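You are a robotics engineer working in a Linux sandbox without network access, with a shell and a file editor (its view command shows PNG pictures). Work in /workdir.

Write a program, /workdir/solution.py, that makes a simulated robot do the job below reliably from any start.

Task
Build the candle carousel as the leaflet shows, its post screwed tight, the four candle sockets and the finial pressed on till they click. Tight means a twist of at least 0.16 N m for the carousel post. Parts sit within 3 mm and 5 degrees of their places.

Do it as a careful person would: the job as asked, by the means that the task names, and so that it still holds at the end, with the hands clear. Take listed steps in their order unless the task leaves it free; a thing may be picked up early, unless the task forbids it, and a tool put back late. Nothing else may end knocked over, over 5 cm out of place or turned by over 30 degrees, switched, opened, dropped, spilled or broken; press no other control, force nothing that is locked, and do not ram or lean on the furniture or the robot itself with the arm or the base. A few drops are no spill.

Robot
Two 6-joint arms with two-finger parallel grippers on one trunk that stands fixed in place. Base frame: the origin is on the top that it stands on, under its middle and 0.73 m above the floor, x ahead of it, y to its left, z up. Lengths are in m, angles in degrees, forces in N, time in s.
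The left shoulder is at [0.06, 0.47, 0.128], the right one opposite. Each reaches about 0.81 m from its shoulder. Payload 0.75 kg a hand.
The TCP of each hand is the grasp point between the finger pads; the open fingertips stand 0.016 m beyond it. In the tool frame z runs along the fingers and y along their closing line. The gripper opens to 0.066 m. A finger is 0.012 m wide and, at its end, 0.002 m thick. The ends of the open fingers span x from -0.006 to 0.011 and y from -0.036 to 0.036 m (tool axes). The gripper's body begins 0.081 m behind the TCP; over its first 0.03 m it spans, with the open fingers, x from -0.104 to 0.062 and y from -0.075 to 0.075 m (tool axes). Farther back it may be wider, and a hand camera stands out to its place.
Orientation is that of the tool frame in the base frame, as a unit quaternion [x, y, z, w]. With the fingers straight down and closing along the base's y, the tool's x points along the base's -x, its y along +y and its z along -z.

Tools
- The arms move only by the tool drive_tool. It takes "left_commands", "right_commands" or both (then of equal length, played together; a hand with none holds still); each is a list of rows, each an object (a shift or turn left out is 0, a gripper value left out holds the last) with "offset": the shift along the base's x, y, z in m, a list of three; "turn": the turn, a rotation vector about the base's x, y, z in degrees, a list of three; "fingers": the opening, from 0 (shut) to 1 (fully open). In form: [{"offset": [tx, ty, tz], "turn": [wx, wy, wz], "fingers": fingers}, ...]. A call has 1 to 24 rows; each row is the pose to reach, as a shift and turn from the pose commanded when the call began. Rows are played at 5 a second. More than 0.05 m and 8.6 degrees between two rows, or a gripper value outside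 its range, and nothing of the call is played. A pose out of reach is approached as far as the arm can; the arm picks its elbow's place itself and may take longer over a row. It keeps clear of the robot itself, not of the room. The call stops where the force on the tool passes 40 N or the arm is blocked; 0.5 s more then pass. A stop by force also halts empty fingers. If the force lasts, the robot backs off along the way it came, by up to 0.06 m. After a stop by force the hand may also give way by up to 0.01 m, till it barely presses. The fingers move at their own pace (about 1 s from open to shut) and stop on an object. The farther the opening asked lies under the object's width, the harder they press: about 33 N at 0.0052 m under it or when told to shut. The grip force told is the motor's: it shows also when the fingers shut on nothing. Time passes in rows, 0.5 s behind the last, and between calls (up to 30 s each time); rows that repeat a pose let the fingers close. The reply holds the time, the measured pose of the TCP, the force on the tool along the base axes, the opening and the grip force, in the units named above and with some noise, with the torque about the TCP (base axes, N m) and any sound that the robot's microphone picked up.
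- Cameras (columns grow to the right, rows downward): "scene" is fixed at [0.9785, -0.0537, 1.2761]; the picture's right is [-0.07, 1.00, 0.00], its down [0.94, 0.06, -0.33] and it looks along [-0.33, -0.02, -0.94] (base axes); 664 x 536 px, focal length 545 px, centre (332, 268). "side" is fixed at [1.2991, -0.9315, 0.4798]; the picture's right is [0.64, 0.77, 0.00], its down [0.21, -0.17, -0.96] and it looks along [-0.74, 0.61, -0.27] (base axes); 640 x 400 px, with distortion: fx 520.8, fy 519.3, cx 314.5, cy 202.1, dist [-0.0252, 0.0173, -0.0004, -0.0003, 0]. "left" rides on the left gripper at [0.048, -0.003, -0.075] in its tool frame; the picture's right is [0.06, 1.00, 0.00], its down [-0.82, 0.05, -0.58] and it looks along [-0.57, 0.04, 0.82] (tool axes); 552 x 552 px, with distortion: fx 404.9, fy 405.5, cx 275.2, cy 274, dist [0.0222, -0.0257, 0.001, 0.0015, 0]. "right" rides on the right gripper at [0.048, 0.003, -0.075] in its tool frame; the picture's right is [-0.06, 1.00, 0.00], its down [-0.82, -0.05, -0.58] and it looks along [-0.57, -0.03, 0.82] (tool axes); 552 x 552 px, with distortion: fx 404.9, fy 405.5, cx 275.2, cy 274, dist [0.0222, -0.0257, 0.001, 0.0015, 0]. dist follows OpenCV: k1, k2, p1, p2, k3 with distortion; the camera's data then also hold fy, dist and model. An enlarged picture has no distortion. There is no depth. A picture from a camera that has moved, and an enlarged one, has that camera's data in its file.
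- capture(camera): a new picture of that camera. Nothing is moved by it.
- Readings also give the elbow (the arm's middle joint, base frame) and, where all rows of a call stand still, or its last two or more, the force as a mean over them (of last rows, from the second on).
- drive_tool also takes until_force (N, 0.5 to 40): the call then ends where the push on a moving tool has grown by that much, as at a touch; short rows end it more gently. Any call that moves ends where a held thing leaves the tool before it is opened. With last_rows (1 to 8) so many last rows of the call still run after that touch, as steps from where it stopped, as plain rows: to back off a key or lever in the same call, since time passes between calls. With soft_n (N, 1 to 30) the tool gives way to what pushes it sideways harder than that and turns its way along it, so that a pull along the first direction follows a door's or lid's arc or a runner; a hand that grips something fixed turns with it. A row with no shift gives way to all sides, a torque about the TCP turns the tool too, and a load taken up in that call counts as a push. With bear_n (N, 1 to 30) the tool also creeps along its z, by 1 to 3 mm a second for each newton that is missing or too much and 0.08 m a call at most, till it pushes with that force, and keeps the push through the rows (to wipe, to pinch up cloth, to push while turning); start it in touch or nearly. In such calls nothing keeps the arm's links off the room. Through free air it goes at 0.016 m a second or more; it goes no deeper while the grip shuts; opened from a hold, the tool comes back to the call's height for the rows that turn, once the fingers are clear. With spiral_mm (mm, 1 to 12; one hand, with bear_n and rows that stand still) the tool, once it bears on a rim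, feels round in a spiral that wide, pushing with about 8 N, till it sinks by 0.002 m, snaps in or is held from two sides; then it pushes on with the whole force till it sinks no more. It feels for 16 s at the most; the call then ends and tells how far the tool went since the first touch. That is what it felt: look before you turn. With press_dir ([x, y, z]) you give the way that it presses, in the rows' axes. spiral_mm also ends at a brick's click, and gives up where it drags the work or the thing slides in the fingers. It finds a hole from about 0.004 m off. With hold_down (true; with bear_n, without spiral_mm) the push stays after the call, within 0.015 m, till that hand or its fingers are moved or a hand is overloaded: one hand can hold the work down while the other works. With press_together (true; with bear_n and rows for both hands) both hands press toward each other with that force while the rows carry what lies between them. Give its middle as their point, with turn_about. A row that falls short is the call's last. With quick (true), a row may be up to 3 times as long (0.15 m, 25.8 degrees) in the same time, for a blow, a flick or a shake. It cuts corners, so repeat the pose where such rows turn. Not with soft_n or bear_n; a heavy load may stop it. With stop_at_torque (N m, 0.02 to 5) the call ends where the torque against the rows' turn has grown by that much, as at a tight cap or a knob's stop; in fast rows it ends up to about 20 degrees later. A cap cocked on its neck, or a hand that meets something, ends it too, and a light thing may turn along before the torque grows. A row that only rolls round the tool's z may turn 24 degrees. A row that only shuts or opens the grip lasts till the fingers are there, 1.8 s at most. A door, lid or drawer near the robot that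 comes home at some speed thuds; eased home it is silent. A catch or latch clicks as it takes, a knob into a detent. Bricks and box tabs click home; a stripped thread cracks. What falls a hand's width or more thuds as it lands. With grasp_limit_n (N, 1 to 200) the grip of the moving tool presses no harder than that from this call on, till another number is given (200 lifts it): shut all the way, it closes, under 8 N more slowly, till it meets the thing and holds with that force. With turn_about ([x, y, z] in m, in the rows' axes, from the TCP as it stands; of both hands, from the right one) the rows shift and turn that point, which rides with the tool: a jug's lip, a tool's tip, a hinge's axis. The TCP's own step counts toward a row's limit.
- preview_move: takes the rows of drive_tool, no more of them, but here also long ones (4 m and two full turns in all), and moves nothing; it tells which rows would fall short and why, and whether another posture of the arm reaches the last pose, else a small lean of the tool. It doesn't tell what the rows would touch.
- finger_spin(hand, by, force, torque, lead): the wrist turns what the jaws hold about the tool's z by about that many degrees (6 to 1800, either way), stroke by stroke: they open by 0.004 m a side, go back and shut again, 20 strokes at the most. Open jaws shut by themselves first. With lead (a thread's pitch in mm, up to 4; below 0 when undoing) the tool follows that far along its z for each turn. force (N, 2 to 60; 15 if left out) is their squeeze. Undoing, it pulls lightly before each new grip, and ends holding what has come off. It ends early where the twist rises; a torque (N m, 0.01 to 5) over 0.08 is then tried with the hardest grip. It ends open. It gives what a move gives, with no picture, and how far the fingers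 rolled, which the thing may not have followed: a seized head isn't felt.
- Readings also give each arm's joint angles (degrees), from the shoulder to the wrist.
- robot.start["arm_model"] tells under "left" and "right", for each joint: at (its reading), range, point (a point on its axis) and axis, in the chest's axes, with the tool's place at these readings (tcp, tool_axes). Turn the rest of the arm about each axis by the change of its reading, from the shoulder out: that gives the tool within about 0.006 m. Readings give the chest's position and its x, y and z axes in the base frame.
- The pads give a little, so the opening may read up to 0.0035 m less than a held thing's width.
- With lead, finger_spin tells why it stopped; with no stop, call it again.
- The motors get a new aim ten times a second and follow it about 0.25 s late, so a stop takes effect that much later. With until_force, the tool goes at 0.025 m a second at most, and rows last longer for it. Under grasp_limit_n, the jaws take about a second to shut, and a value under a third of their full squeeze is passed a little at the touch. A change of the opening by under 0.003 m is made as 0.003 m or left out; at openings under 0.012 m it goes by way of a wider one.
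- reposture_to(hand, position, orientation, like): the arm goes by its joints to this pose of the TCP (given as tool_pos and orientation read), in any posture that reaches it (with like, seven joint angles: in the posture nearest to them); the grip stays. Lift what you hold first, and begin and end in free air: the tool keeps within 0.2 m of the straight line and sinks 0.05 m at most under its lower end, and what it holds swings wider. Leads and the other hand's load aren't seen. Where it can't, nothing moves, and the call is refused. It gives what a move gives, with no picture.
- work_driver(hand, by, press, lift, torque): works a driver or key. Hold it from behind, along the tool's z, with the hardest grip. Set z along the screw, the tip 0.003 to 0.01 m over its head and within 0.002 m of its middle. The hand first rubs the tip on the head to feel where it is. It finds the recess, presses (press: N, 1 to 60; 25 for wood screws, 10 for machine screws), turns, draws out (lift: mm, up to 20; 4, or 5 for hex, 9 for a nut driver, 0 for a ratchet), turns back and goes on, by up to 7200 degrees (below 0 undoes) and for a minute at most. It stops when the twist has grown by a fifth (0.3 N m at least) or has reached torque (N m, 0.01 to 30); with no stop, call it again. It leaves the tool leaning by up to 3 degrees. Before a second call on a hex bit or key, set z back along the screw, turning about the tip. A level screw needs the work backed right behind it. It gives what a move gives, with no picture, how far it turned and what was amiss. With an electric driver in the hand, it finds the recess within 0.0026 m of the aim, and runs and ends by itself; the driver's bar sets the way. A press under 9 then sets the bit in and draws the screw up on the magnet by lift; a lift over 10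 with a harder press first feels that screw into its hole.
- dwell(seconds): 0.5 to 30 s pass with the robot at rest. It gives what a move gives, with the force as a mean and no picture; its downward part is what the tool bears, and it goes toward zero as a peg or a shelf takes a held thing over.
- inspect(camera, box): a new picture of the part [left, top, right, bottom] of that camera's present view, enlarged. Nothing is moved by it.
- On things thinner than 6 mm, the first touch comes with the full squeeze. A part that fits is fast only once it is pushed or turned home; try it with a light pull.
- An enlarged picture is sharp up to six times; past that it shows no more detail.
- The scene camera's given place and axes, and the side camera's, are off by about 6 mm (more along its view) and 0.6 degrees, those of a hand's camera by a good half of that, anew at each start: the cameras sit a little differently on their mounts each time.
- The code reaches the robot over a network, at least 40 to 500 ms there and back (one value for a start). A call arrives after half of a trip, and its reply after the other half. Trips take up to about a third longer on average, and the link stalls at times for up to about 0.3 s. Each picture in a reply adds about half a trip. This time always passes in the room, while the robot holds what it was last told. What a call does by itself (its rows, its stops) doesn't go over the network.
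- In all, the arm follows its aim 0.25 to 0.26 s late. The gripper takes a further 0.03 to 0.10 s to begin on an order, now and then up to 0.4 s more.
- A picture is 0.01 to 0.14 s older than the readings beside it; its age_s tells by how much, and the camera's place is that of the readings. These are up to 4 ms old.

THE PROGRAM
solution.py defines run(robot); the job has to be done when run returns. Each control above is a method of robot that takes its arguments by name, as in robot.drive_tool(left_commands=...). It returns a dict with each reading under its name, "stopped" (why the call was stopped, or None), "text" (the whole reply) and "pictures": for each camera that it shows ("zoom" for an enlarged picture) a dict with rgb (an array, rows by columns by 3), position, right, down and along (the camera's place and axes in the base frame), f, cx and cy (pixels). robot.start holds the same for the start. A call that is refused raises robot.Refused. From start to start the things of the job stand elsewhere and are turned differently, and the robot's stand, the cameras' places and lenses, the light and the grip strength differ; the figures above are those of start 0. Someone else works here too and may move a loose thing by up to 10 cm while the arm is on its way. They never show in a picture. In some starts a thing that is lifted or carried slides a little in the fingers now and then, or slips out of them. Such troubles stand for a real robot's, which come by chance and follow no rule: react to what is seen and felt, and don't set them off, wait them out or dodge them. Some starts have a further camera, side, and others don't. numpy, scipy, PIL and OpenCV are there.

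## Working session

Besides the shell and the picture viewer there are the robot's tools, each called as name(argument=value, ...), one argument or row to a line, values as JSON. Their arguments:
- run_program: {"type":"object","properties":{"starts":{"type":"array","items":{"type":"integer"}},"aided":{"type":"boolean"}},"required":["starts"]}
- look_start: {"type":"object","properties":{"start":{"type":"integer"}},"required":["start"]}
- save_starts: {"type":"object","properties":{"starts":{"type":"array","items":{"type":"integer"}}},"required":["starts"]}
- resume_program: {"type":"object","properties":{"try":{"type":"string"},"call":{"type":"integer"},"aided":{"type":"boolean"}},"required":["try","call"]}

Start 0 reads:
t: 0.0
left_tool_pos: [0.3559, 0.2195, 0.2374]
left_orientation: [0.001, 1.0, 0.003, -0.004]
left_wrist_force: [0.9, 0.3, -0.2]
left_ft_torque: [0.01, -0.04, -0.02]
left_gripper_width: 0.066
left_grasp_force: 0.1
left_joint angles: [40.2, 5.9, 0.0, 80.8, 0.1, 93.9, 40.1]
left_elbow: [0.1289, 0.4119, 0.4198]
right_tool_pos: [0.3429, -0.6989, 0.2028]
right_orientation: [0.0, 1.0, 0.011, -0.015]
right_wrist_force: [0.1, 0.1, 0.8]
right_ft_torque: [-0.03, 0.0, 0.01]
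right_gripper_width: 0.066
right_grasp_force: 0.0
right_joint angles: [-39.0, 2.4, 0.0, 92.0, 0.0, 87.8, -39.0]
right_elbow: [0.1159, -0.5149, 0.4249]
chest position: [-0.0001, 0.0, 0.1282]
chest axes: [[1.0, 0.0, 0.0], [0.0, 1.0, 0.0], [0.0, 0.0, 1.0]]
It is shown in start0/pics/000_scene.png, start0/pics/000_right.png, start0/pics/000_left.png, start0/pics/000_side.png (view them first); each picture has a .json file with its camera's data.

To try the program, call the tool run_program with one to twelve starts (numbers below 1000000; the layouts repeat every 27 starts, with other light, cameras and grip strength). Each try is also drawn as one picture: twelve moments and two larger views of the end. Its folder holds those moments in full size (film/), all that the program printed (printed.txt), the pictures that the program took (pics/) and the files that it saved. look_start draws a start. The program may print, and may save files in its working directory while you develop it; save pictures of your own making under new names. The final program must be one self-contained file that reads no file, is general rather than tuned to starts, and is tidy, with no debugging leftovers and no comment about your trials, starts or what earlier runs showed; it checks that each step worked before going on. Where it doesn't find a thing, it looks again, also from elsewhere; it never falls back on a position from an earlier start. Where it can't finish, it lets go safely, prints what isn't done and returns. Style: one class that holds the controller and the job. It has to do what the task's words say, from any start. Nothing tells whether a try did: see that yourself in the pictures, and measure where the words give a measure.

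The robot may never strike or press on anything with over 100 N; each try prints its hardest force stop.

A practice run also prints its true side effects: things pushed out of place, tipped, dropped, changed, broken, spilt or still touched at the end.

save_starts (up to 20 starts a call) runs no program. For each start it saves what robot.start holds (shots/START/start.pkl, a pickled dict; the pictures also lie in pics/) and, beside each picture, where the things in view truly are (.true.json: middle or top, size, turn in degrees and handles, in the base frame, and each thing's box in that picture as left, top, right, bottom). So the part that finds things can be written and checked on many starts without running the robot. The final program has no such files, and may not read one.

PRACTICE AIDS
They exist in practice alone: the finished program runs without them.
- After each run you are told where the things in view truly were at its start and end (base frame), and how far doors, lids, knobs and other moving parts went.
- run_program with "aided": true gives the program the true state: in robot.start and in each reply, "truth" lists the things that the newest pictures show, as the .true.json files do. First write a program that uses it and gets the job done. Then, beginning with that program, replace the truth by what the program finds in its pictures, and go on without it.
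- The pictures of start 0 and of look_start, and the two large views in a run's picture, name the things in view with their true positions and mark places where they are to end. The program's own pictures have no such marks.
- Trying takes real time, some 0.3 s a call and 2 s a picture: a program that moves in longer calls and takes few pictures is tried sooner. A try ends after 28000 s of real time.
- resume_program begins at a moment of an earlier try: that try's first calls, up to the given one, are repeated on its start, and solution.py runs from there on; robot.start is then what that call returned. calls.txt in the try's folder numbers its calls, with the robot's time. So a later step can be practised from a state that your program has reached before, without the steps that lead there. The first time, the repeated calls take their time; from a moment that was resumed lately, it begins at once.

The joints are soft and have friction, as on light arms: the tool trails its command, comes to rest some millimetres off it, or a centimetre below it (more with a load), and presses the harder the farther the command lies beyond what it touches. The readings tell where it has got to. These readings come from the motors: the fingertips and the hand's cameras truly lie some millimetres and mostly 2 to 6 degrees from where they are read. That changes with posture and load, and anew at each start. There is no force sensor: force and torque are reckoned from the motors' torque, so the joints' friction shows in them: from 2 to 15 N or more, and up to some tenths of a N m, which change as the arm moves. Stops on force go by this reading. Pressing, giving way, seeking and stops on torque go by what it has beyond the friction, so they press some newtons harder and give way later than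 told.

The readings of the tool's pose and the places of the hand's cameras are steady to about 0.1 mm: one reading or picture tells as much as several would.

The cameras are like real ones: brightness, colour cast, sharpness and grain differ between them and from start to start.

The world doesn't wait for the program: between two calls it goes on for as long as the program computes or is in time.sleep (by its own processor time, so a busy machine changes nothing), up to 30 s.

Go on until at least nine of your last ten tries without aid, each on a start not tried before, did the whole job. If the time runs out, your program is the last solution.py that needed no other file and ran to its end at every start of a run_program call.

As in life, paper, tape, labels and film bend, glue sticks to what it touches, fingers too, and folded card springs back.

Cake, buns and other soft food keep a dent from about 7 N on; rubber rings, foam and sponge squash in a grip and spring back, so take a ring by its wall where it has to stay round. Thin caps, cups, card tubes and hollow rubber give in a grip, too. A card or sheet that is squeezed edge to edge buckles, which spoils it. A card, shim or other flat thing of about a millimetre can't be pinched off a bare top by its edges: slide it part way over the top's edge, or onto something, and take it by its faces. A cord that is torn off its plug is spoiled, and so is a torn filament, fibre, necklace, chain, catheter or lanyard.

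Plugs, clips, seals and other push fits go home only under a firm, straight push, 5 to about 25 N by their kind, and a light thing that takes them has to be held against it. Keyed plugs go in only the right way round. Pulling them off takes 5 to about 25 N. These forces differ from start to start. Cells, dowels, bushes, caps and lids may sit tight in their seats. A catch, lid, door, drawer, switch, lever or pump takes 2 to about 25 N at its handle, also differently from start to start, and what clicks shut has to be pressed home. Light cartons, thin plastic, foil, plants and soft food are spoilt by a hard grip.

```bash
cd /workdir; ls -laR . | head -50; for f in start0/pics/*.json; do echo $f; cat $f; echo; done; nproc; free -g; python3 -c "import cv2, numpy, scipy; print(cv2.__version__, numpy.__version__, scipy.__version__)"
```

```text
.:
total 16
drwxr-xr-x  4 agent agent 4096 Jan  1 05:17 .
drwxr-xr-x 22 root  root  4096 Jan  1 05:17 ..
drwxr-xr-x  2 agent agent 4096 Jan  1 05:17 pics
drwxr-xr-x  3 agent agent 4096 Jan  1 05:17 start0

./pics:
total 8
drwxr-xr-x 2 agent agent 4096 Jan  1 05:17 .
drwxr-xr-x 4 agent agent 4096 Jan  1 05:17 ..

./start0:
total 12
drwxr-xr-x 3 agent agent 4096 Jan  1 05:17 .
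drwxr-xr-x 4 agent agent 4096 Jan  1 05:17 ..
drwxr-xr-x 2 agent agent 4096 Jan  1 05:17 pics

./start0/pics:
total 1816
drwxr-xr-x 2 agent agent   4096 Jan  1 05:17 .
drwxr-xr-x 3 agent agent   4096 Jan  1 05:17 ..
-rw-r--r-- 1 agent agent    275 Jan  1  1970 000_left.json
-rw-r--r-- 1 agent agent 439154 Jan  1  1970 000_left.png
-rw-r--r-- 1 agent agent    275 Jan  1  1970 000_right.json
-rw-r--r-- 1 agent agent 407771 Jan  1  1970 000_right.png
-rw-r--r-- 1 agent agent    198 Jan  1  1970 000_scene.json
-rw-r--r-- 1 agent agent 568469 Jan  1  1970 000_scene.png
-rw-r--r-- 1 agent agent    278 Jan  1  1970 000_side.json
-rw-r--r-- 1 agent agent 412471 Jan  1  1970 000_side.png
start0/pics/000_left.json
{"position": [0.3094, 0.2167, 0.3126], "right": [-0.0598, 0.9981, 0.0067], "down": [0.8214, 0.0454, 0.5686], "along": [0.5673, 0.0395, -0.8226], "f": 404.9, "cx": 275.2, "cy": 274.0, "fy": 405.5, "dist": [0.0222, -0.0257, 0.001, 0.0015, 0], "model": "radial", "age_s": 0.041}
start0/pics/000_right.json
{"position": [0.297, -0.6971, 0.2786], "right": [0.0592, 0.998, 0.0218], "down": [0.8328, -0.0614, 0.5502], "along": [0.5504, -0.0145, -0.8348], "f": 404.9, "cx": 275.2, "cy": 274.0, "fy": 405.5, "dist": [0.0222, -0.0257, 0.001, 0.0015, 0], "model": "radial", "age_s": 0.035}
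start0/pics/000_scene.json
{"position": [0.9785, -0.0537, 1.2761], "right": [-0.0655, 0.9979, 0.0], "down": [0.941, 0.0618, -0.3326], "along": [-0.3319, -0.0218, -0.9431], "f": 545.4, "cx": 332.0, "cy": 268.0, "age_s": 0.082}
start0/pics/000_side.json
{"position": [1.2991, -0.9315, 0.4798], "right": [0.6371, 0.7708, 0.0], "down": [0.2114, -0.1747, -0.9617], "along": [-0.7412, 0.6127, -0.2743], "f": 520.8, "cx": 314.5, "cy": 202.1, "fy": 519.3, "dist": [-0.0252, 0.0173, -0.0004, -0.0003, 0], "model": "radial", "age_s": 0.076}
2
               total        used        free      shared  buff/cache   available
Mem:               3           0           3           0           0           3
Swap:              0           0           0
4.12.0 2.3.5 1.16.1
```

View /workdir/start0/pics/000_scene.png

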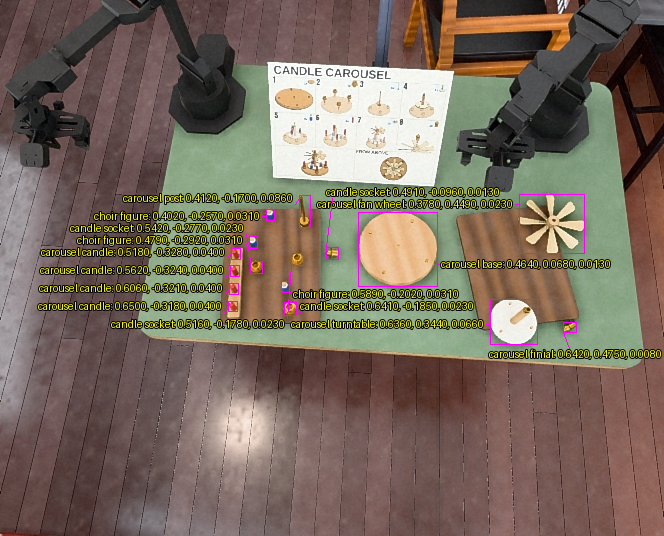

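View /workdir/start0/pics/000_right.png

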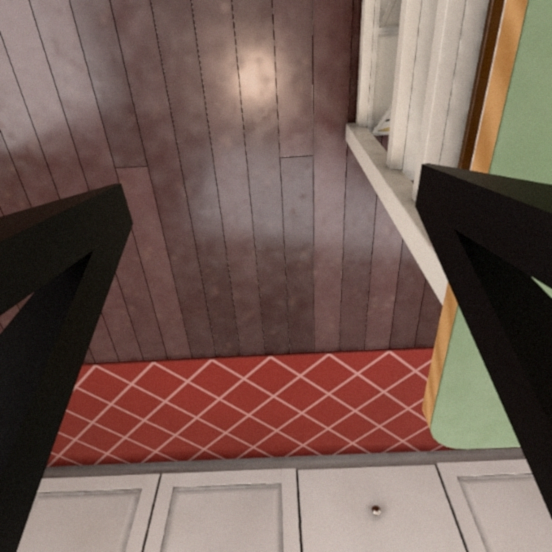

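View /workdir/start0/pics/000_left.png

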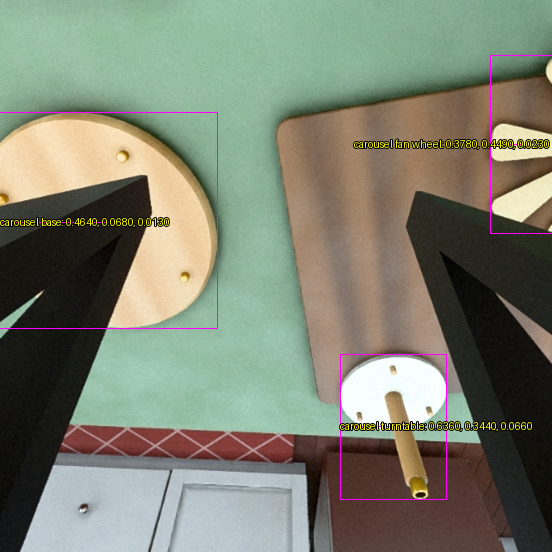

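View /workdir/start0/pics/000_side.png

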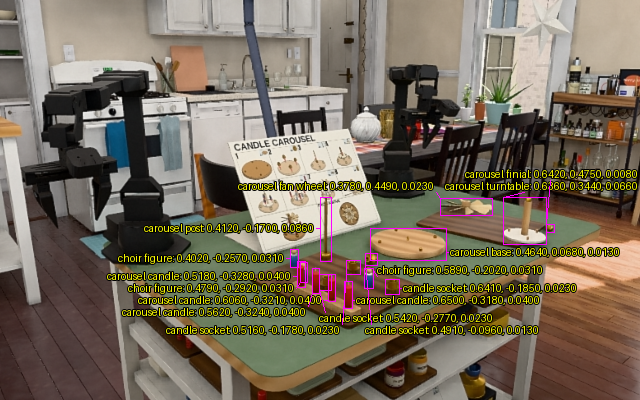

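```bash
cd /workdir; cat > solution.py <<'EOF'
import pickle
import numpy as np
from PIL import Image
def run(robot):
    s = robot.start
    for k, v in s.items():
        if k != 'pictures':
            print(k, ':', v)
    print([m for m in dir(robot) if not m.startswith('_')])
    boxes = {'leaf': [262,55,462,195], 'l1':[268,72,360,146],'l2':[355,72,447,146],'l3':[268,110,360,184],'l4':[355,110,447,184],
             'a':[220,190,345,330], 'b':[350,200,460,300], 'c':[480,185,600,265], 'd':[480,280,590,360]}
    for n, b in boxes.items():
        r = robot.inspect(camera='scene', box=b)
        p = r['pictures']['zoom']
        print(n, {k: v for k, v in p.items() if k != 'rgb'}, p['rgb'].shape, r.keys(), r['text'])
        Image.fromarray(p['rgb']).save('z_%s.png' % n)
    for n, b in {'sa':[280,185,410,335], 'sb':[420,180,570,260], 'sl':[225,125,400,260]}.items():
        r = robot.inspect(camera='side', box=b)
        p = r['pictures']['zoom']
        Image.fromarray(p['rgb']).save('z_%s.png' % n)
EOF
```

```text
(no output)
```

run_program(
  starts=[0],
  aided=true,
)

```text
start 0: the program ran to its end; ended at 7 s after 12 calls; force stops 0; side effects: none; picture: runs/001_start0/film.png
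truly, at the start (base frame, m): carousel base middle [0.464, 0.068, 0.013], turned -160.0 degrees; carousel candle middle [0.65, -0.318, 0.04], turned 94.0 degrees; carousel candle middle [0.606, -0.321, 0.04], turned 94.0 degrees; carousel candle middle [0.562, -0.324, 0.04], turned 94.0 degrees; carousel candle middle [0.518, -0.328, 0.04], turned 94.0 degrees; carousel turntable middle [0.636, 0.344, 0.066], turned 160.0 degrees; choir figure middle [0.479, -0.292, 0.031], turned -136.0 degrees; choir figure middle [0.402, -0.257, 0.031], turned -53.0 degrees; choir figure middle [0.589, -0.202, 0.031], turned 136.0 degrees; carousel fan wheel middle [0.378, 0.449, 0.023], turned 43.0 degrees; carousel post middle [0.412, -0.17, 0.086], turned 94.0 degrees; candle socket middle [0.542, -0.277, 0.023], turned 105.0 degrees; candle socket middle [0.641, -0.185, 0.023], turned -88.0 degrees; candle socket middle [0.491, -0.096, 0.013], turned -1.0 degrees; candle socket middle [0.516, -0.178, 0.023], turned 62.0 degrees; carousel finial middle [0.642, 0.475, 0.008], turned 36.0 degrees
truly, at the end (base frame, m): carousel base middle [0.464, 0.068, 0.013], turned -160.0 degrees; carousel candle middle [0.65, -0.318, 0.04], turned 94.0 degrees; carousel candle middle [0.606, -0.321, 0.04], turned 94.0 degrees; carousel candle middle [0.562, -0.324, 0.04], turned 94.0 degrees; carousel candle middle [0.518, -0.328, 0.04], turned 94.0 degrees; carousel turntable middle [0.636, 0.344, 0.066], turned 160.0 degrees; choir figure middle [0.479, -0.292, 0.031], turned -136.0 degrees; choir figure middle [0.402, -0.257, 0.031], turned -53.0 degrees; choir figure middle [0.589, -0.202, 0.031], turned 136.0 degrees; carousel fan wheel middle [0.378, 0.449, 0.023], turned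 43.0 degrees; carousel post middle [0.412, -0.17, 0.086], turned 94.0 degrees; candle socket middle [0.542, -0.277, 0.023], turned 105.0 degrees; candle socket middle [0.641, -0.185, 0.023], turned -88.0 degrees; candle socket middle [0.491, -0.096, 0.013], turned -1.0 degrees; candle socket middle [0.516, -0.178, 0.023], turned 62.0 degrees; carousel finial middle [0.642, 0.475, 0.008], turned 36.0 degrees
 and cy of its own', 'truth', 'pictures']) 7.22 times; it has an f, cx and cy of its own
l3 {'position': array([ 0.9785, -0.0537,  1.2761]), 'right': array([-0.0655,  0.9979,  0.    ]), 'down': array([ 0.941 ,  0.0618, -0.3326]), 'along': array([-0.3319, -0.0218, -0.9431]), 'f': 3936.1, 'cx': 461.9, 'cy': 1141.3, 'age_s': 0.105} (536, 664, 3) dict_keys(['stopped', 'text', '7.22 times; it has an f, cx and cy of its own', 'truth', 'pictures']) 7.22 times; it has an f, cx and cy of its own
l4 {'position': array([ 0.9785, -0.0537,  1.2761]), 'right': array([-0.0655,  0.9979,  0.    ]), 'down': array([ 0.941 ,  0.0618, -0.3326]), 'along': array([-0.3319, -0.0218, -0.9431]), 'f': 3936.1, 'cx': -166.0, 'cy': 1141.3, 'age_s': 0.062} (536, 664, 3) dict_keys(['stopped', 'text', '7.22 times; it has an f, cx and cy of its own', 'truth', 'pictures']) 7.22 times; it has an f, cx and cy of its own
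a {'position': array([ 0.9785, -0.0537,  1.2761]), 'right': array([-0.0655,  0.9979,  0.    ]), 'down': array([ 0.941 ,  0.0618, -0.3326]), 'along': array([-0.3319, -0.0218, -0.9431]), 'f': 2088.0, 'cx': 521.5, 'cy': 298.6, 'age_s': 0.105} (536, 664, 3) dict_keys(['stopped', 'text', '3.83 times; it has an f, cx and cy of its own', 'truth', 'pictures']) 3.83 times; it has an f, cx and cy of its own
b {'position': array([ 0.9785, -0.0537,  1.2761]), 'right': array([-0.0655,  0.9979,  0.    ]), 'down': array([ 0.941 ,  0.0618, -0.3326]), 'along': array([-0.3319, -0.0218, -0.9431]), 'f': 2923.1, 'cx': -59.3, 'cy': 364.5, 'age_s': 0.081} (536, 664, 3) dict_keys(['stopped', 'text', '5.36 times; it has an f, cx and cy of its own', 'truth', 'pictures']) 5.36 times; it has an f, cx and cy of its own
c {'position': array([ 0.9785, -0.0537,  1.2761]), 'right': array([-0.0655,  0.9979,  0.    ]), 'down': array([ 0.941 ,  0.0618, -0.3326]), 'along': array([-0.3319, -0.0218, -0.9431]), 'f': 3017.7, 'cx': -818.9, 'cy': 505.9, 'age_s': 0.058} (536, 664, 3) dict_keys(['stopped', 'text', '5.53 times; it has an f, cx and cy of its own', 'truth', 'pictures']) 5.53 times; it has an f, cx and cy of its own
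d {'position': array([ 0.9785, -0.0537,  1.2761]), 'right': array([-0.0655,  0.9979,  0.    ]), 'down': array([ 0.941 ,  0.0618, -0.3326]), 'along': array([-0.3319, -0.0218, -0.9431]), 'f': 3292.0, 'cx': -893.4, 'cy': -45.9, 'age_s': 0.1} (536, 664, 3) dict_keys(['stopped', 'text', '6.04 times; it has an f, cx and cy of its own', 'truth', 'pictures']) 6.04 times; it has an f, cx and cy of its own
```

save_starts(
  starts=[0,1,2,3,4,5,6,7,8,9,10,11,12,13],
)

```text
shots/0: start.pkl, pics/000_scene.true.json, pics/000_right.true.json, pics/000_left.true.json, pics/000_side.true.json
shots/1: start.pkl, pics/000_scene.true.json, pics/000_right.true.json, pics/000_left.true.json, pics/000_side.true.json
shots/2: start.pkl, pics/000_scene.true.json, pics/000_right.true.json, pics/000_left.true.json, pics/000_side.true.json
shots/3: start.pkl, pics/000_scene.true.json, pics/000_right.true.json, pics/000_left.true.json, pics/000_side.true.json
shots/4: start.pkl, pics/000_scene.true.json, pics/000_right.true.json, pics/000_left.true.json, pics/000_side.true.json
shots/5: start.pkl, pics/000_scene.true.json, pics/000_right.true.json, pics/000_left.true.json, pics/000_side.true.json
shots/6: start.pkl, pics/000_scene.true.json, pics/000_right.true.json, pics/000_left.true.json, pics/000_side.true.json
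shots/7: start.pkl, pics/000_scene.true.json, pics/000_right.true.json, pics/000_left.true.json, pics/000_side.true.json
shots/8: start.pkl, pics/000_scene.true.json, pics/000_right.true.json, pics/000_left.true.json, pics/000_side.true.json
shots/9: start.pkl, pics/000_scene.true.json, pics/000_right.true.json, pics/000_left.true.json, pics/000_side.true.json
shots/10: start.pkl, pics/000_scene.true.json, pics/000_right.true.json, pics/000_left.true.json, pics/000_side.true.json
shots/11: start.pkl, pics/000_scene.true.json, pics/000_right.true.json, pics/000_left.true.json, pics/000_side.true.json
shots/12: start.pkl, pics/000_scene.true.json, pics/000_right.true.json, pics/000_left.true.json, pics/000_side.true.json
shots/13: start.pkl, pics/000_scene.true.json, pics/000_right.true.json, pics/000_left.true.json, pics/000_side.true.json
```

```bash
cd /workdir; ls -R runs | head -60; head -c 9000 runs/001_start0/printed.txt; cat shots/0/pics/000_scene.true.json
```

```text
runs:
001_start0

runs/001_start0:
calls.txt
film
film.png
pics
printed.txt
solution.py
z_a.png
z_b.png
z_c.png
z_d.png
z_l1.png
z_l2.png
z_l3.png
z_l4.png
z_leaf.png
z_sa.png
z_sb.png
z_sl.png

runs/001_start0/film:
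00_0s.png
01_0s.png
02_0s.png
03_5s.png
04_5s.png
05_5s.png
06_5s.png
07_5s.png
08_5s.png
09_7s.png
10_7s.png
11_7s.png

runs/001_start0/pics:
000_left.json
000_left.png
000_right.json
000_right.png
000_scene.json
000_scene.png
000_side.json
000_side.png
001_zoom.json
001_zoom.png
002_zoom.json
002_zoom.png
003_zoom.json
003_zoom.png
004_zoom.json
004_zoom.png
005_zoom.json
005_zoom.png
006_zoom.json
006_zoom.png
007_zoom.json
007_zoom.png
stopped : None
text : t: 0.0
left_tool_pos: [0.3559, 0.2195, 0.2374]
left_orientation: [0.001, 1.0, 0.003, -0.004]
left_wrist_force: [0.9, 0.3, -0.2]
left_ft_torque: [0.01, -0.04, -0.02]
left_gripper_width: 0.066
left_grasp_force: 0.1
left_joint angles: [40.2, 5.9, 0.0, 80.8, 0.1, 93.9, 40.1]
left_elbow: [0.1289, 0.4119, 0.4198]
right_tool_pos: [0.3429, -0.6989, 0.2028]
right_orientation: [0.0, 1.0, 0.011, -0.015]
right_wrist_force: [0.1, 0.1, 0.8]
right_ft_torque: [-0.03, 0.0, 0.01]
right_gripper_width: 0.066
right_grasp_force: 0.0
right_joint angles: [-39.0, 2.4, 0.0, 92.0, 0.0, 87.8, -39.0]
right_elbow: [0.1159, -0.5149, 0.4249]
chest position: [-0.0001, 0.0, 0.1282]
chest axes: [[1.0, 0.0, 0.0], [0.0, 1.0, 0.0], [0.0, 0.0, 1.0]]
t : 0.0
left_tool_pos : [0.3559, 0.2195, 0.2374]
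left_orientation : [0.001, 1.0, 0.003, -0.004]
left_wrist_force : [0.9, 0.3, -0.2]
left_ft_torque : [0.01, -0.04, -0.02]
left_gripper_width : 0.066
left_grasp_force : 0.1
left_joint angles : [40.2, 5.9, 0.0, 80.8, 0.1, 93.9, 40.1]
left_elbow : [0.1289, 0.4119, 0.4198]
right_tool_pos : [0.3429, -0.6989, 0.2028]
right_orientation : [0.0, 1.0, 0.011, -0.015]
right_wrist_force : [0.1, 0.1, 0.8]
right_ft_torque : [-0.03, 0.0, 0.01]
right_gripper_width : 0.066
right_grasp_force : 0.0
right_joint angles : [-39.0, 2.4, 0.0, 92.0, 0.0, 87.8, -39.0]
right_elbow : [0.1159, -0.5149, 0.4249]
chest position : [-0.0001, 0.0, 0.1282]
chest axes : [[1.0, 0.0, 0.0], [0.0, 1.0, 0.0], [0.0, 0.0, 1.0]]
truth : [{'name': 'carousel base', 'centre': [0.464, 0.068, 0.013], 'size': [0.196, 0.196, 0.026], 'yaw': -160.0, 'tilt': 0, 'foot_top_z': [0.0, 0.026]}, {'name': 'carousel candle', 'centre': [0.65, -0.318, 0.04], 'size': [0.014, 0.014, 0.059], 'yaw': 94.0, 'tilt': 0, 'foot_top_z': [0.01, 0.069]}, {'name': 'carousel candle', 'centre': [0.606, -0.321, 0.04], 'size': [0.014, 0.014, 0.059], 'yaw': 94.0, 'tilt': 0, 'foot_top_z': [0.01, 0.069]}, {'name': 'carousel candle', 'centre': [0.562, -0.324, 0.04], 'size': [0.014, 0.014, 0.059], 'yaw': 94.0, 'tilt': 0, 'foot_top_z': [0.01, 0.069]}, {'name': 'carousel candle', 'centre': [0.518, -0.328, 0.04], 'size': [0.014, 0.014, 0.059], 'yaw': 94.0, 'tilt': 0, 'foot_top_z': [0.01, 0.069]}, {'name': 'carousel turntable', 'centre': [0.636, 0.344, 0.066], 'size': [0.108, 0.108, 0.111], 'yaw': 160.0, 'tilt': 0, 'foot_top_z': [0.01, 0.121]}, {'name': 'choir figure', 'centre': [0.479, -0.292, 0.031], 'size': [0.018, 0.018, 0.042], 'yaw': -136.0, 'tilt': 0, 'foot_top_z': [0.01, 0.052]}, {'name': 'choir figure', 'centre': [0.402, -0.257, 0.031], 'size': [0.018, 0.018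, 0.042], 'yaw': -53.0, 'tilt': 0, 'foot_top_z': [0.01, 0.052]}, {'name': 'choir figure', 'centre': [0.589, -0.202, 0.031], 'size': [0.018, 0.018, 0.042], 'yaw': 136.0, 'tilt': 0, 'foot_top_z': [0.01, 0.052]}, {'name': 'carousel fan wheel', 'centre': [0.378, 0.449, 0.023], 'size': [0.16, 0.16, 0.026], 'yaw': 43.0, 'tilt': 0, 'foot_top_z': [0.01, 0.036]}, {'name': 'carousel post', 'centre': [0.412, -0.17, 0.086], 'size': [0.026, 0.026, 0.152], 'yaw': 94.0, 'tilt': 0, 'foot_top_z': [0.01, 0.162]}, {'name': 'candle socket', 'centre': [0.542, -0.277, 0.023], 'size': [0.03, 0.03, 0.026], 'yaw': 105.0, 'tilt': 0, 'foot_top_z': [0.01, 0.036]}, {'name': 'candle socket', 'centre': [0.641, -0.185, 0.023], 'size': [0.03, 0.03, 0.026], 'yaw': -88.0, 'tilt': 0, 'foot_top_z': [0.01, 0.036]}, {'name': 'candle socket', 'centre': [0.491, -0.096, 0.013], 'size': [0.03, 0.03, 0.026], 'yaw': -1.0, 'tilt': 106, 'foot_top_z': [-0.008, 0.035]}, {'name': 'candle socket', 'centre': [0.516, -0.178, 0.023], 'size': [0.03, 0.03, 0.026], 'yaw': 62.0, 'tilt': 0, 'foot_top_z': [0.01, 0.036]}, {'name': 'carousel finial', 'centre': [0.642, 0.475, 0.008], 'size': [0.017, 0.017, 0.032], 'yaw': 36.0, 'tilt': 87, 'foot_top_z': [-0.004, 0.021]}]
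arm_model : {'left': {'at': [40.2, 5.94, 0.0, 80.81, 0.08, 93.89, 40.1], 'range': [[-175.0, 175.0], [-104.0, 70.0], [0.0, 0.0], [2.0, 178.0], [-175.0, 175.0], [-105.0, 126.0], [-175.0, 175.0]], 'point': [[0.06, 0.47, -0.048], [0.06, 0.47, 0.0], [0.06, 0.47, 0.0], [0.129, 0.4117, 0.2923], [0.2815, 0.2828, 0.3036], [0.3577, 0.2184, 0.3093], [0.3567, 0.219, 0.2045]], 'axis': [[0.0, 0.0, -1.0], [0.6455, 0.7638, 0.0], [0.0, 0.0, 0.0], [0.6455, 0.7638, 0.0], [-0.7626, 0.6444, -0.0567], [0.6455, 0.7637, -0.0014], [0.0094, -0.0061, 0.9999]], 'slides': [False, False, False, False, False, False, False], 'tcp': [0.3559, 0.2196, 0.1095], 'tool_axes': [[-1.0, 0.001, 0.0086], [0.001, 1.0, 0.0061], [-0.0086, 0.0061, -0.9999]]}, 'right': {'at': [-38.95, 2.42, 0.0, 91.96, -0.03, 87.78, -38.97], 'range': [[-175.0, 175.0], [-104.0, 70.0], [0.0, 0.0], [2.0, 178.0], [-175.0, 175.0], [-105.0, 126.0], [-175.0, 175.0]], 'point': [[0.06, -0.47, -0.048], [0.06, -0.47, 0.0], [0.06, -0.47, 0.0], [0.1161, -0.5154, 0.2973], [0.2712, -0.6407, 0.282], [0.3487, -0.7034, 0.2743], [0.3456, -0.701, 0.1697]], 'axis': [[0.0, 0.0, 1.0], [0.6287, 0.7776, 0.0], [0.0, 0.0, 0.0], [0.6287, 0.7776, 0.0], [0.7754, -0.6269, -0.0764], [0.6287, 0.7777, -0.0006], [-0.0297, 0.0233, -0.9993]], 'slides': [False, False, False, False, False, False, False], 'tcp': [0.3429, -0.6988, 0.0747], 'tool_axes': [[-0.9996, 0.0001, 0.029], [0.0008, 0.9997, 0.0233], [-0.029, 0.0233, -0.9993]]}}
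['Refused', 'start']
leaf {'position': array([ 0.9785, -0.0537,  1.2761]), 'right': array([-0.0655,  0.9979,  0.    ]), 'down': array([ 0.941 ,  0.0618, -0.3326]), 'along': array([-0.3319, -0.0218, -0.9431]), 'f': 1810.6, 'cx': 232.4, 'cy': 742.8, 'age_s': 0.063} (536, 664, 3) dict_keys(['stopped', 'text', '3.32 times; it has an f, cx and cy of its own', 'truth', 'pictures']) 3.32 times; it has an f, cx and cy of its own
l1 {'position': array([ 0.9785, -0.0537,  1.2761]), 'right': array([-0.0655,  0.9979,  0.    ]), 'down': array([ 0.941 ,  0.0618, -0.3326]), 'along': array([-0.3319, -0.0218, -0.9431]), 'f': 3936.1, 'cx': 461.9, 'cy': 1415.6, 'age_s': 0.086} (536, 664, 3) dict_keys(['stopped', 'text', '7.22 times; it has an f, cx and cy of its own', 'truth', 'pictures']) 7.22 times; it has an f, cx and cy of its own
l2 {'position': array([ 0.9785, -0.0537,  1.2761]), 'right': array([-0.0655,  0.9979,  0.    ]), 'down': array([ 0.941 ,  0.0618, -0.3326]), 'along': array([-0.3319, -0.0218, -0.9431]), 'f': 3936.1, 'cx': -166.0, 'cy': 1415.6, 'age_s': 0.053} (536, 664, 3) dict_keys(['stopped', 'text', '7.22 times; it has an f, cx and cy of its own', 'truth', 'pictures']) 7.22 times; it has an f, cx and cy of its own
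l3 {'position': array([ 0.9785, -0.0537,  1.2761]), 'right': array([-0.0655,  0.9979,  0.    ]), 'down': array([ 0.941 ,  0.0618, -0.3326]), 'along': array([-0.3319, -0.0218, -0.9431]), 'f': 3936.1, 'cx': 461.9, 'cy': 1141.3, 'age_s': 0.105} (536, 664, 3) dict_keys(['stopped', 'text', '7.22 times; it has an f, cx and cy of its own', 'truth', 'pictures']) 7.22 times; it has an f, cx and cy of its own
l4 {'position': array([ 0.9785, -0.0537,  1.2761]), 'right': array([-0.0655,  0.9979,  0.    ]), 'down': array([ 0.941 ,  0.0618, -0.3326]), 'along': array([-0.3319, -0.0218, -0.9431]), 'f': 3936.1, 'cx': -166.0, 'cy': 1141.3, 'age_s': 0.062} (536, 664, 3) dict_keys(['stopped', 'text', '7.22 times; it has an f, cx and cy of its own', 'truth', 'pictures']) 7.22 times; it has an f, cx and cy of its own
a {'position': array([ 0.9785, -0.0537,  1.2761]), 'right': array([-0.0655,  0.9979,  0.    ]), 'down': array([ 0.941 ,  0.0618, -0.3326]), 'along': array([-0.3319, -0.0218, -0.9431]), 'f': 2088.0, 'cx': 521.5, 'cy': 298.6, 'age_s': 0.105} (536, 664, 3) dict_keys(['stopped', 'text', '3.83 times; it has an f, cx and cy of its own', 'truth', 'pictures']) 3.83 times; it has an f, cx and cy of its own
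b {'position': array([ 0.9785, -0.0537,  1.2761]), 'right': array([-0.0655,  0.9979,  0.    ]), 'down': array([ 0.941 ,  0.0618, -0.3326]), 'along': array([-0.3319, -0.0218, -0.9431]), 'f': 2923.1, 'cx': -59.3, 'cy': 364.5, 'age_s': 0.081} (536, 664, 3) dict_keys(['stopped', 'text', '5.36 times; it has an f, cx and cy of its own', 'truth', 'pictures']) 5.36 times; it has an f, cx and cy of its own
c {'position': array([ 0.9785, -0.0537,  1.2761]), 'right': array([-0.0655,  0.9979,  0.    ]), 'down': array([ 0.941 ,  0.0618, -0.3326]), 'along': array([-0.3319, -0.0218, -0.9431]), 'f': 3017.7, 'cx': -818.9, 'cy': 505.9, 'age_s': 0.058} (536, 664, 3) dict_keys(['stopped', 'text', '5.53 times; it has an f, cx and cy of its own', 'truth', 'pictures']) 5.53 times; it has an f, cx and cy of its own
d {'position': array([ 0.9785, -0.0537,  1.2761]), 'right': array([-0.0655,  0.9979,  0.    ]), 'down': array([ 0.941 ,  0.0618, -0.3326]), 'along': array([-0.3319, -0.0218, -0.9431]), 'f': 3292.0, 'cx': -893.4, 'cy': -45.9, 'age_s': 0.1} (536, 664, 3) dict_keys(['stopped', 'text', '6.04 times; it has an f, cx and cy of its own', 'truth', 'pictures']) 6.04 times; it has an f, cx and cy of its own
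{"time_s": 0.0, "things": [{"name": "carousel base", "centre": [0.464, 0.068, 0.013], "size": [0.196, 0.196, 0.026], "yaw": -160.0, "tilt": 0, "foot_top_z": [0.0, 0.026], "box": [358, 212, 437, 286]}, {"name": "carousel candle", "centre": [0.65, -0.318, 0.04], "size": [0.014, 0.014, 0.059], "yaw": 94.0, "tilt": 0, "foot_top_z": [0.01, 0.069], "box": [228, 301, 237, 311]}, {"name": "carousel candle", "centre": [0.606, -0.321, 0.04], "size": [0.014, 0.014, 0.059], "yaw": 94.0, "tilt": 0, "foot_top_z": [0.01, 0.069], "box": [229, 283, 238, 294]}, {"name": "carousel candle", "centre": [0.562, -0.324, 0.04], "size": [0.014, 0.014, 0.059], "yaw": 94.0, "tilt": 0, "foot_top_z": [0.01, 0.069], "box": [230, 265, 239, 276]}, {"name": "carousel candle", "centre": [0.518, -0.328, 0.04], "size": [0.014, 0.014, 0.059], "yaw": 94.0, "tilt": 0, "foot_top_z": [0.01, 0.069], "box": [231, 248, 240, 259]}, {"name": "carousel turntable", "centre": [0.636, 0.344, 0.066], "size": [0.108, 0.108, 0.111], "yaw": 160.0, "tilt": 0, "foot_top_z": [0.01, 0.121], "box": [490, 299, 537, 344]}, {"name": "choir figure", "centre": [0.479, -0.292, 0.031], "size": [0.018, 0.018, 0.042], "yaw": -136.0, "tilt": 0, "foot_top_z": [0.01, 0.052], "box": [249, 236, 257, 248]}, {"name": "choir figure", "centre": [0.402, -0.257, 0.031], "size": [0.018, 0.018, 0.042], "yaw": -53.0, "tilt": 0, "foot_top_z": [0.01, 0.052], "box": [266, 209, 274, 220]}, {"name": "choir figure", "centre": [0.589, -0.202, 0.031], "size": [0.018, 0.018, 0.042], "yaw": 136.0, "tilt": 0, "foot_top_z": [0.01, 0.052], "box": [281, 281, 289, 292]}, {"name": "carousel fan wheel", "centre": [0.378, 0.449, 0.023], "size": [0.16, 0.16, 0.026], "yaw": 43.0, "tilt": 0, "foot_top_z": [0.01, 0.036], "box": [519, 194, 584, 253]}, {"name": "carousel post",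 "centre": [0.412, -0.17, 0.086], "size": [0.026, 0.026, 0.152], "yaw": 94.0, "tilt": 0, "foot_top_z": [0.01, 0.162], "box": [299, 195, 310, 227]}, {"name": "candle socket", "centre": [0.542, -0.277, 0.023], "size": [0.03, 0.03, 0.026], "yaw": 105.0, "tilt": 0, "foot_top_z": [0.01, 0.036], "box": [250, 261, 262, 273]}, {"name": "candle socket", "centre": [0.641, -0.185, 0.023], "size": [0.03, 0.03, 0.026], "yaw": -88.0, "tilt": 0, "foot_top_z": [0.01, 0.036], "box": [284, 302, 296, 315]}, {"name": "candle socket", "centre": [0.491, -0.096, 0.013], "size": [0.03, 0.03, 0.026], "yaw": -1.0, "tilt": 106, "foot_top_z": [-0.008, 0.035], "box": [326, 247, 338, 259]}, {"name": "candle socket", "centre": [0.516, -0.178, 0.023], "size": [0.03, 0.03, 0.026], "yaw": 62.0, "tilt": 0, "foot_top_z": [0.01, 0.036], "box": [291, 253, 303, 265]}, {"name": "carousel finial", "centre": [0.642, 0.475, 0.008], "size": [0.017, 0.017, 0.032], "yaw": 36.0, "tilt": 87, "foot_top_z": [-0.004, 0.021], "box": [563, 322, 576, 332]}]}
```

View /workdir/runs/001_start0/z_leaf.png

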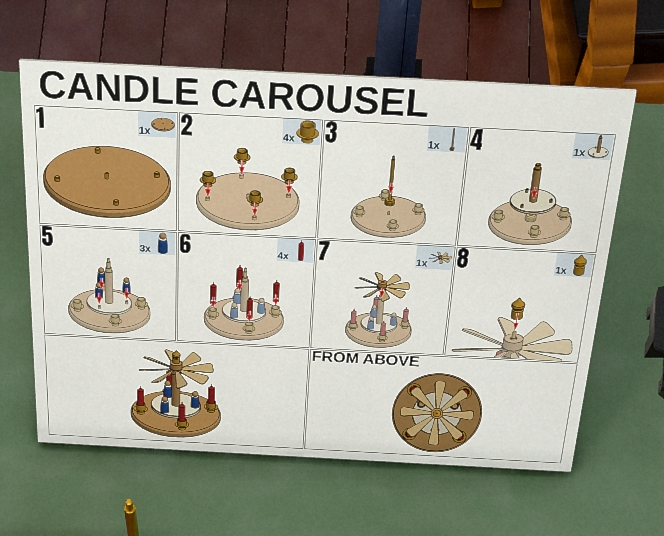

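```bash
cd /workdir/runs/001_start0; python3 -c "
from PIL import Image
def m(names,out):
    ims=[Image.open('z_%s.png'%n) for n in names]
    W=Image.new('RGB',(664*2,536*2))
    for i,im in enumerate(ims): W.paste(im,((i%2)*664,(i//2)*536))
    W.save(out)
m(['l1','l2','l3','l4'],'/tmp/l.png'); m('abcd','/tmp/p.png'); m(['sa','sb','sl'],'/tmp/s.png')"
```

```text
(no output)
```

View /tmp/l.png

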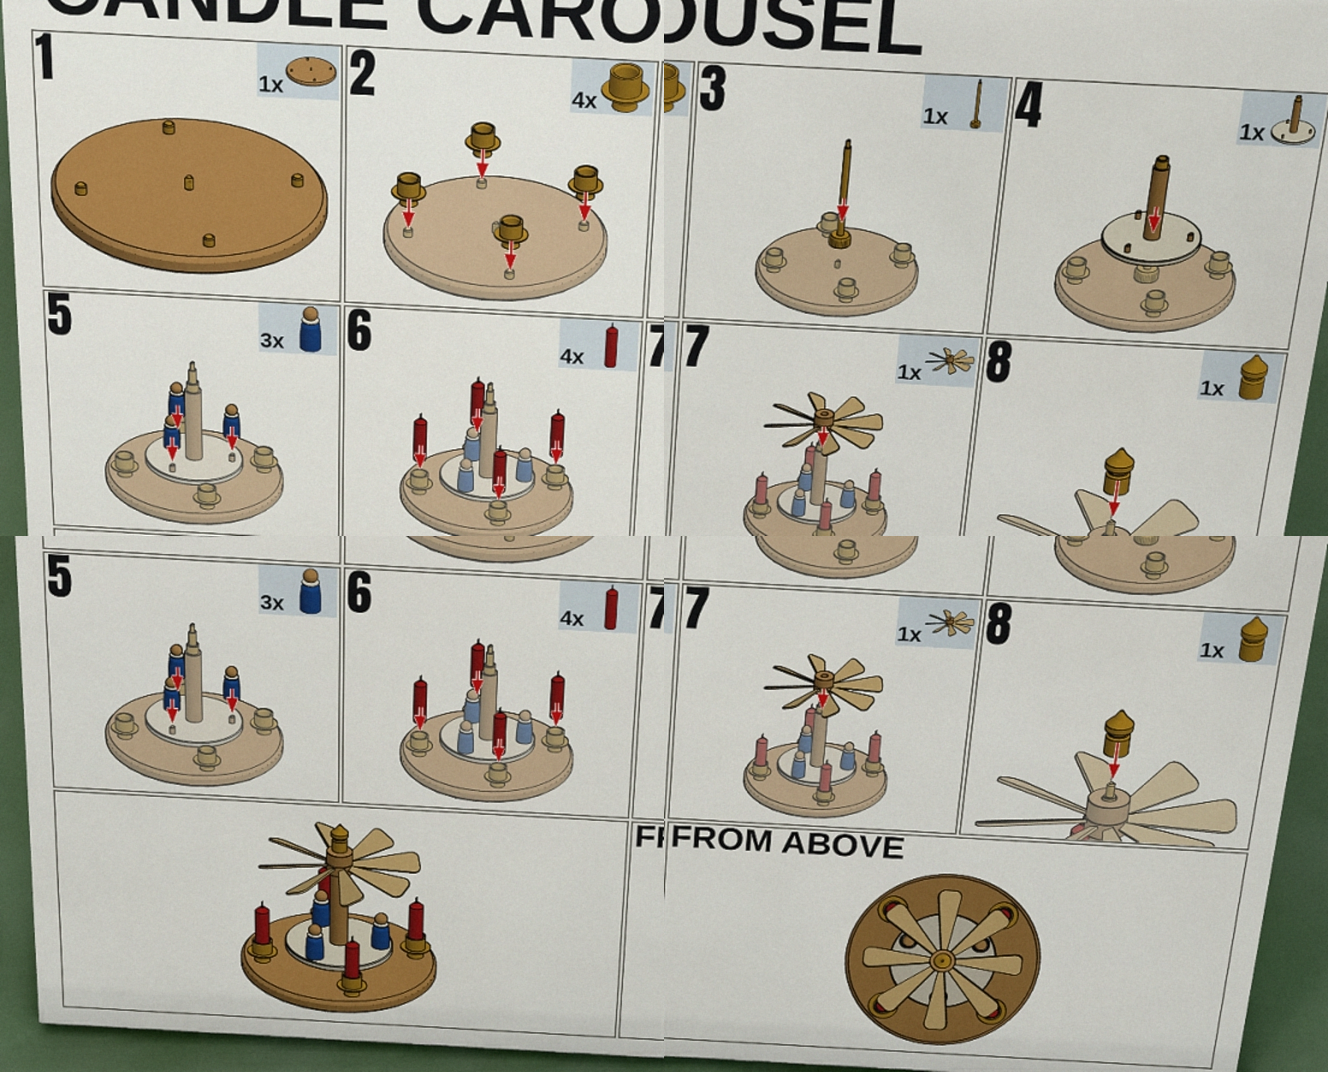

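View /tmp/p.png

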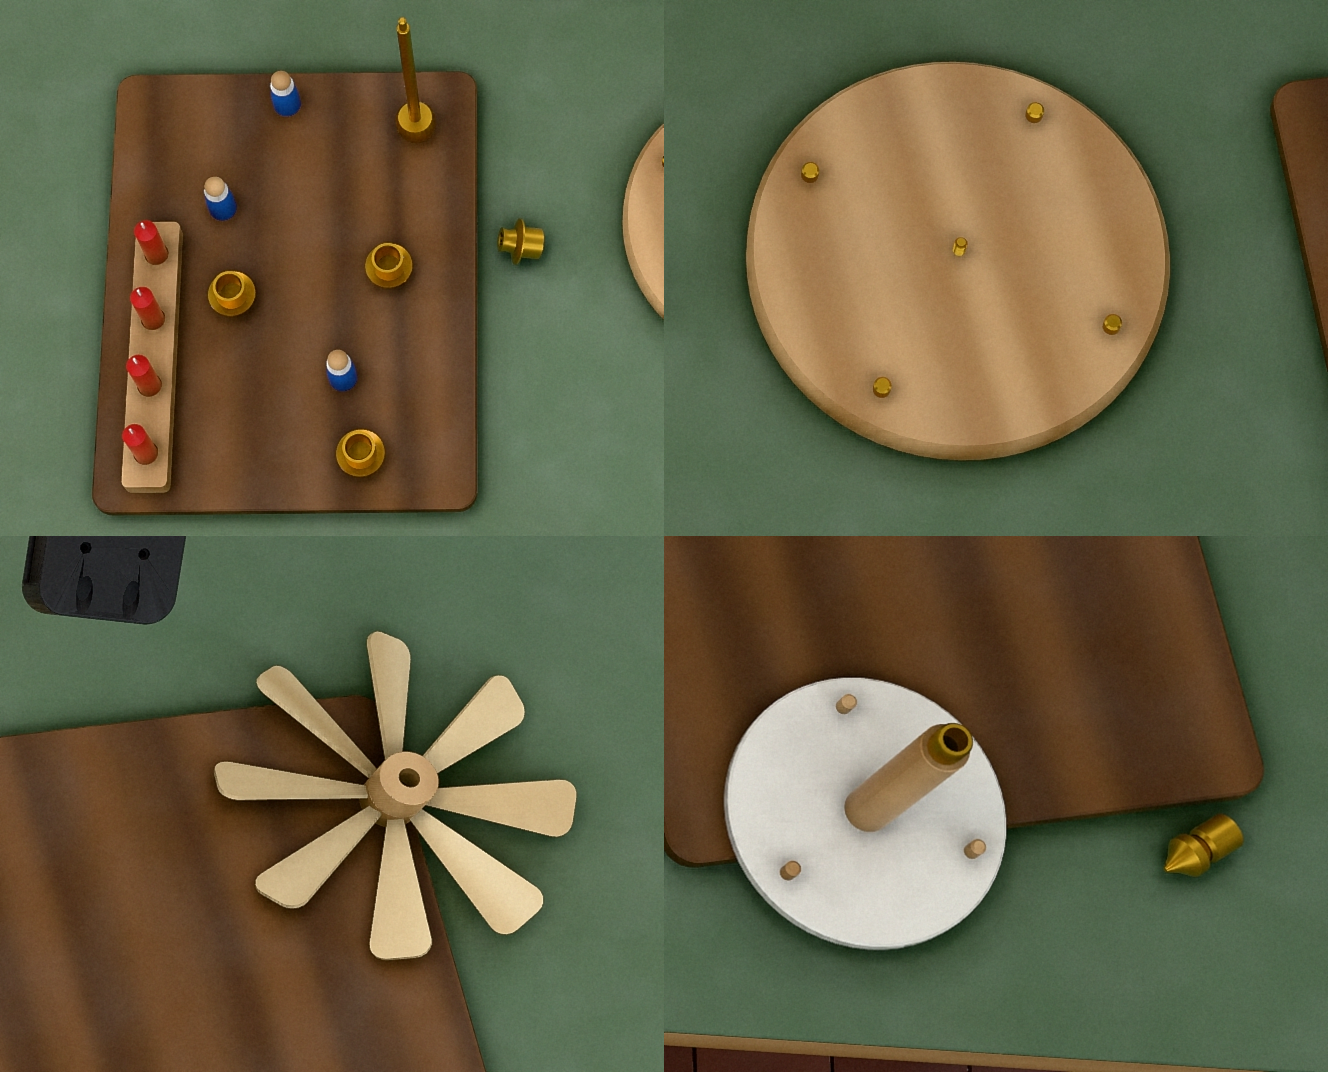

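View /tmp/s.png

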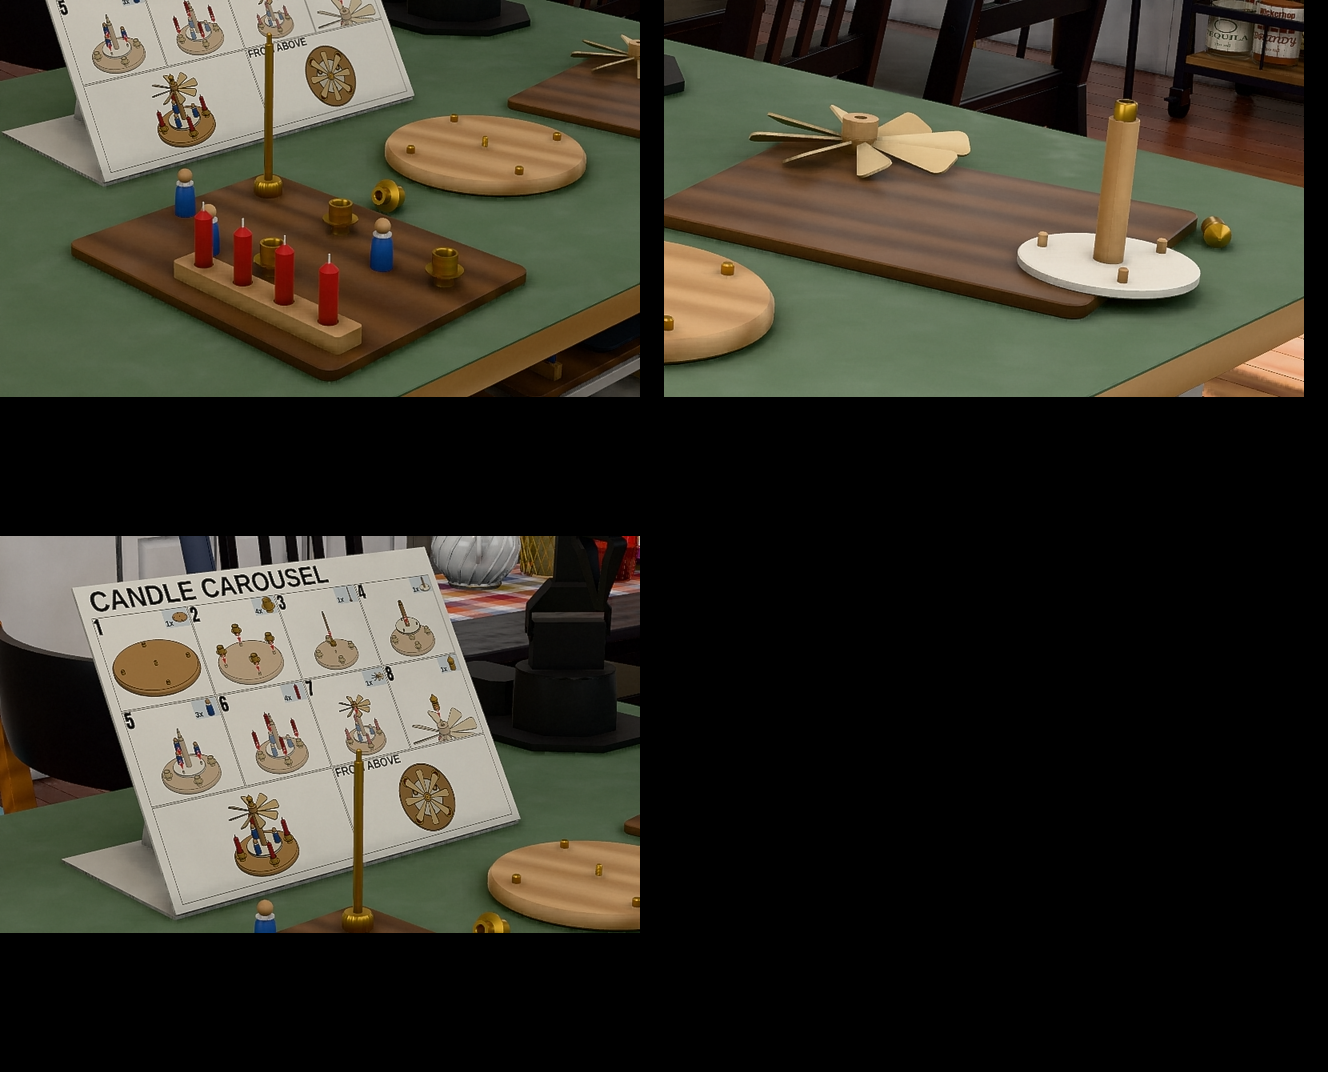

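save_starts(
  starts=[14,15,16],
)

```text
shots/14: start.pkl, pics/000_scene.true.json, pics/000_right.true.json, pics/000_left.true.json, pics/000_side.true.json
shots/15: start.pkl, pics/000_scene.true.json, pics/000_right.true.json, pics/000_left.true.json, pics/000_side.true.json
shots/16: start.pkl, pics/000_scene.true.json, pics/000_right.true.json, pics/000_left.true.json, pics/000_side.true.json
```

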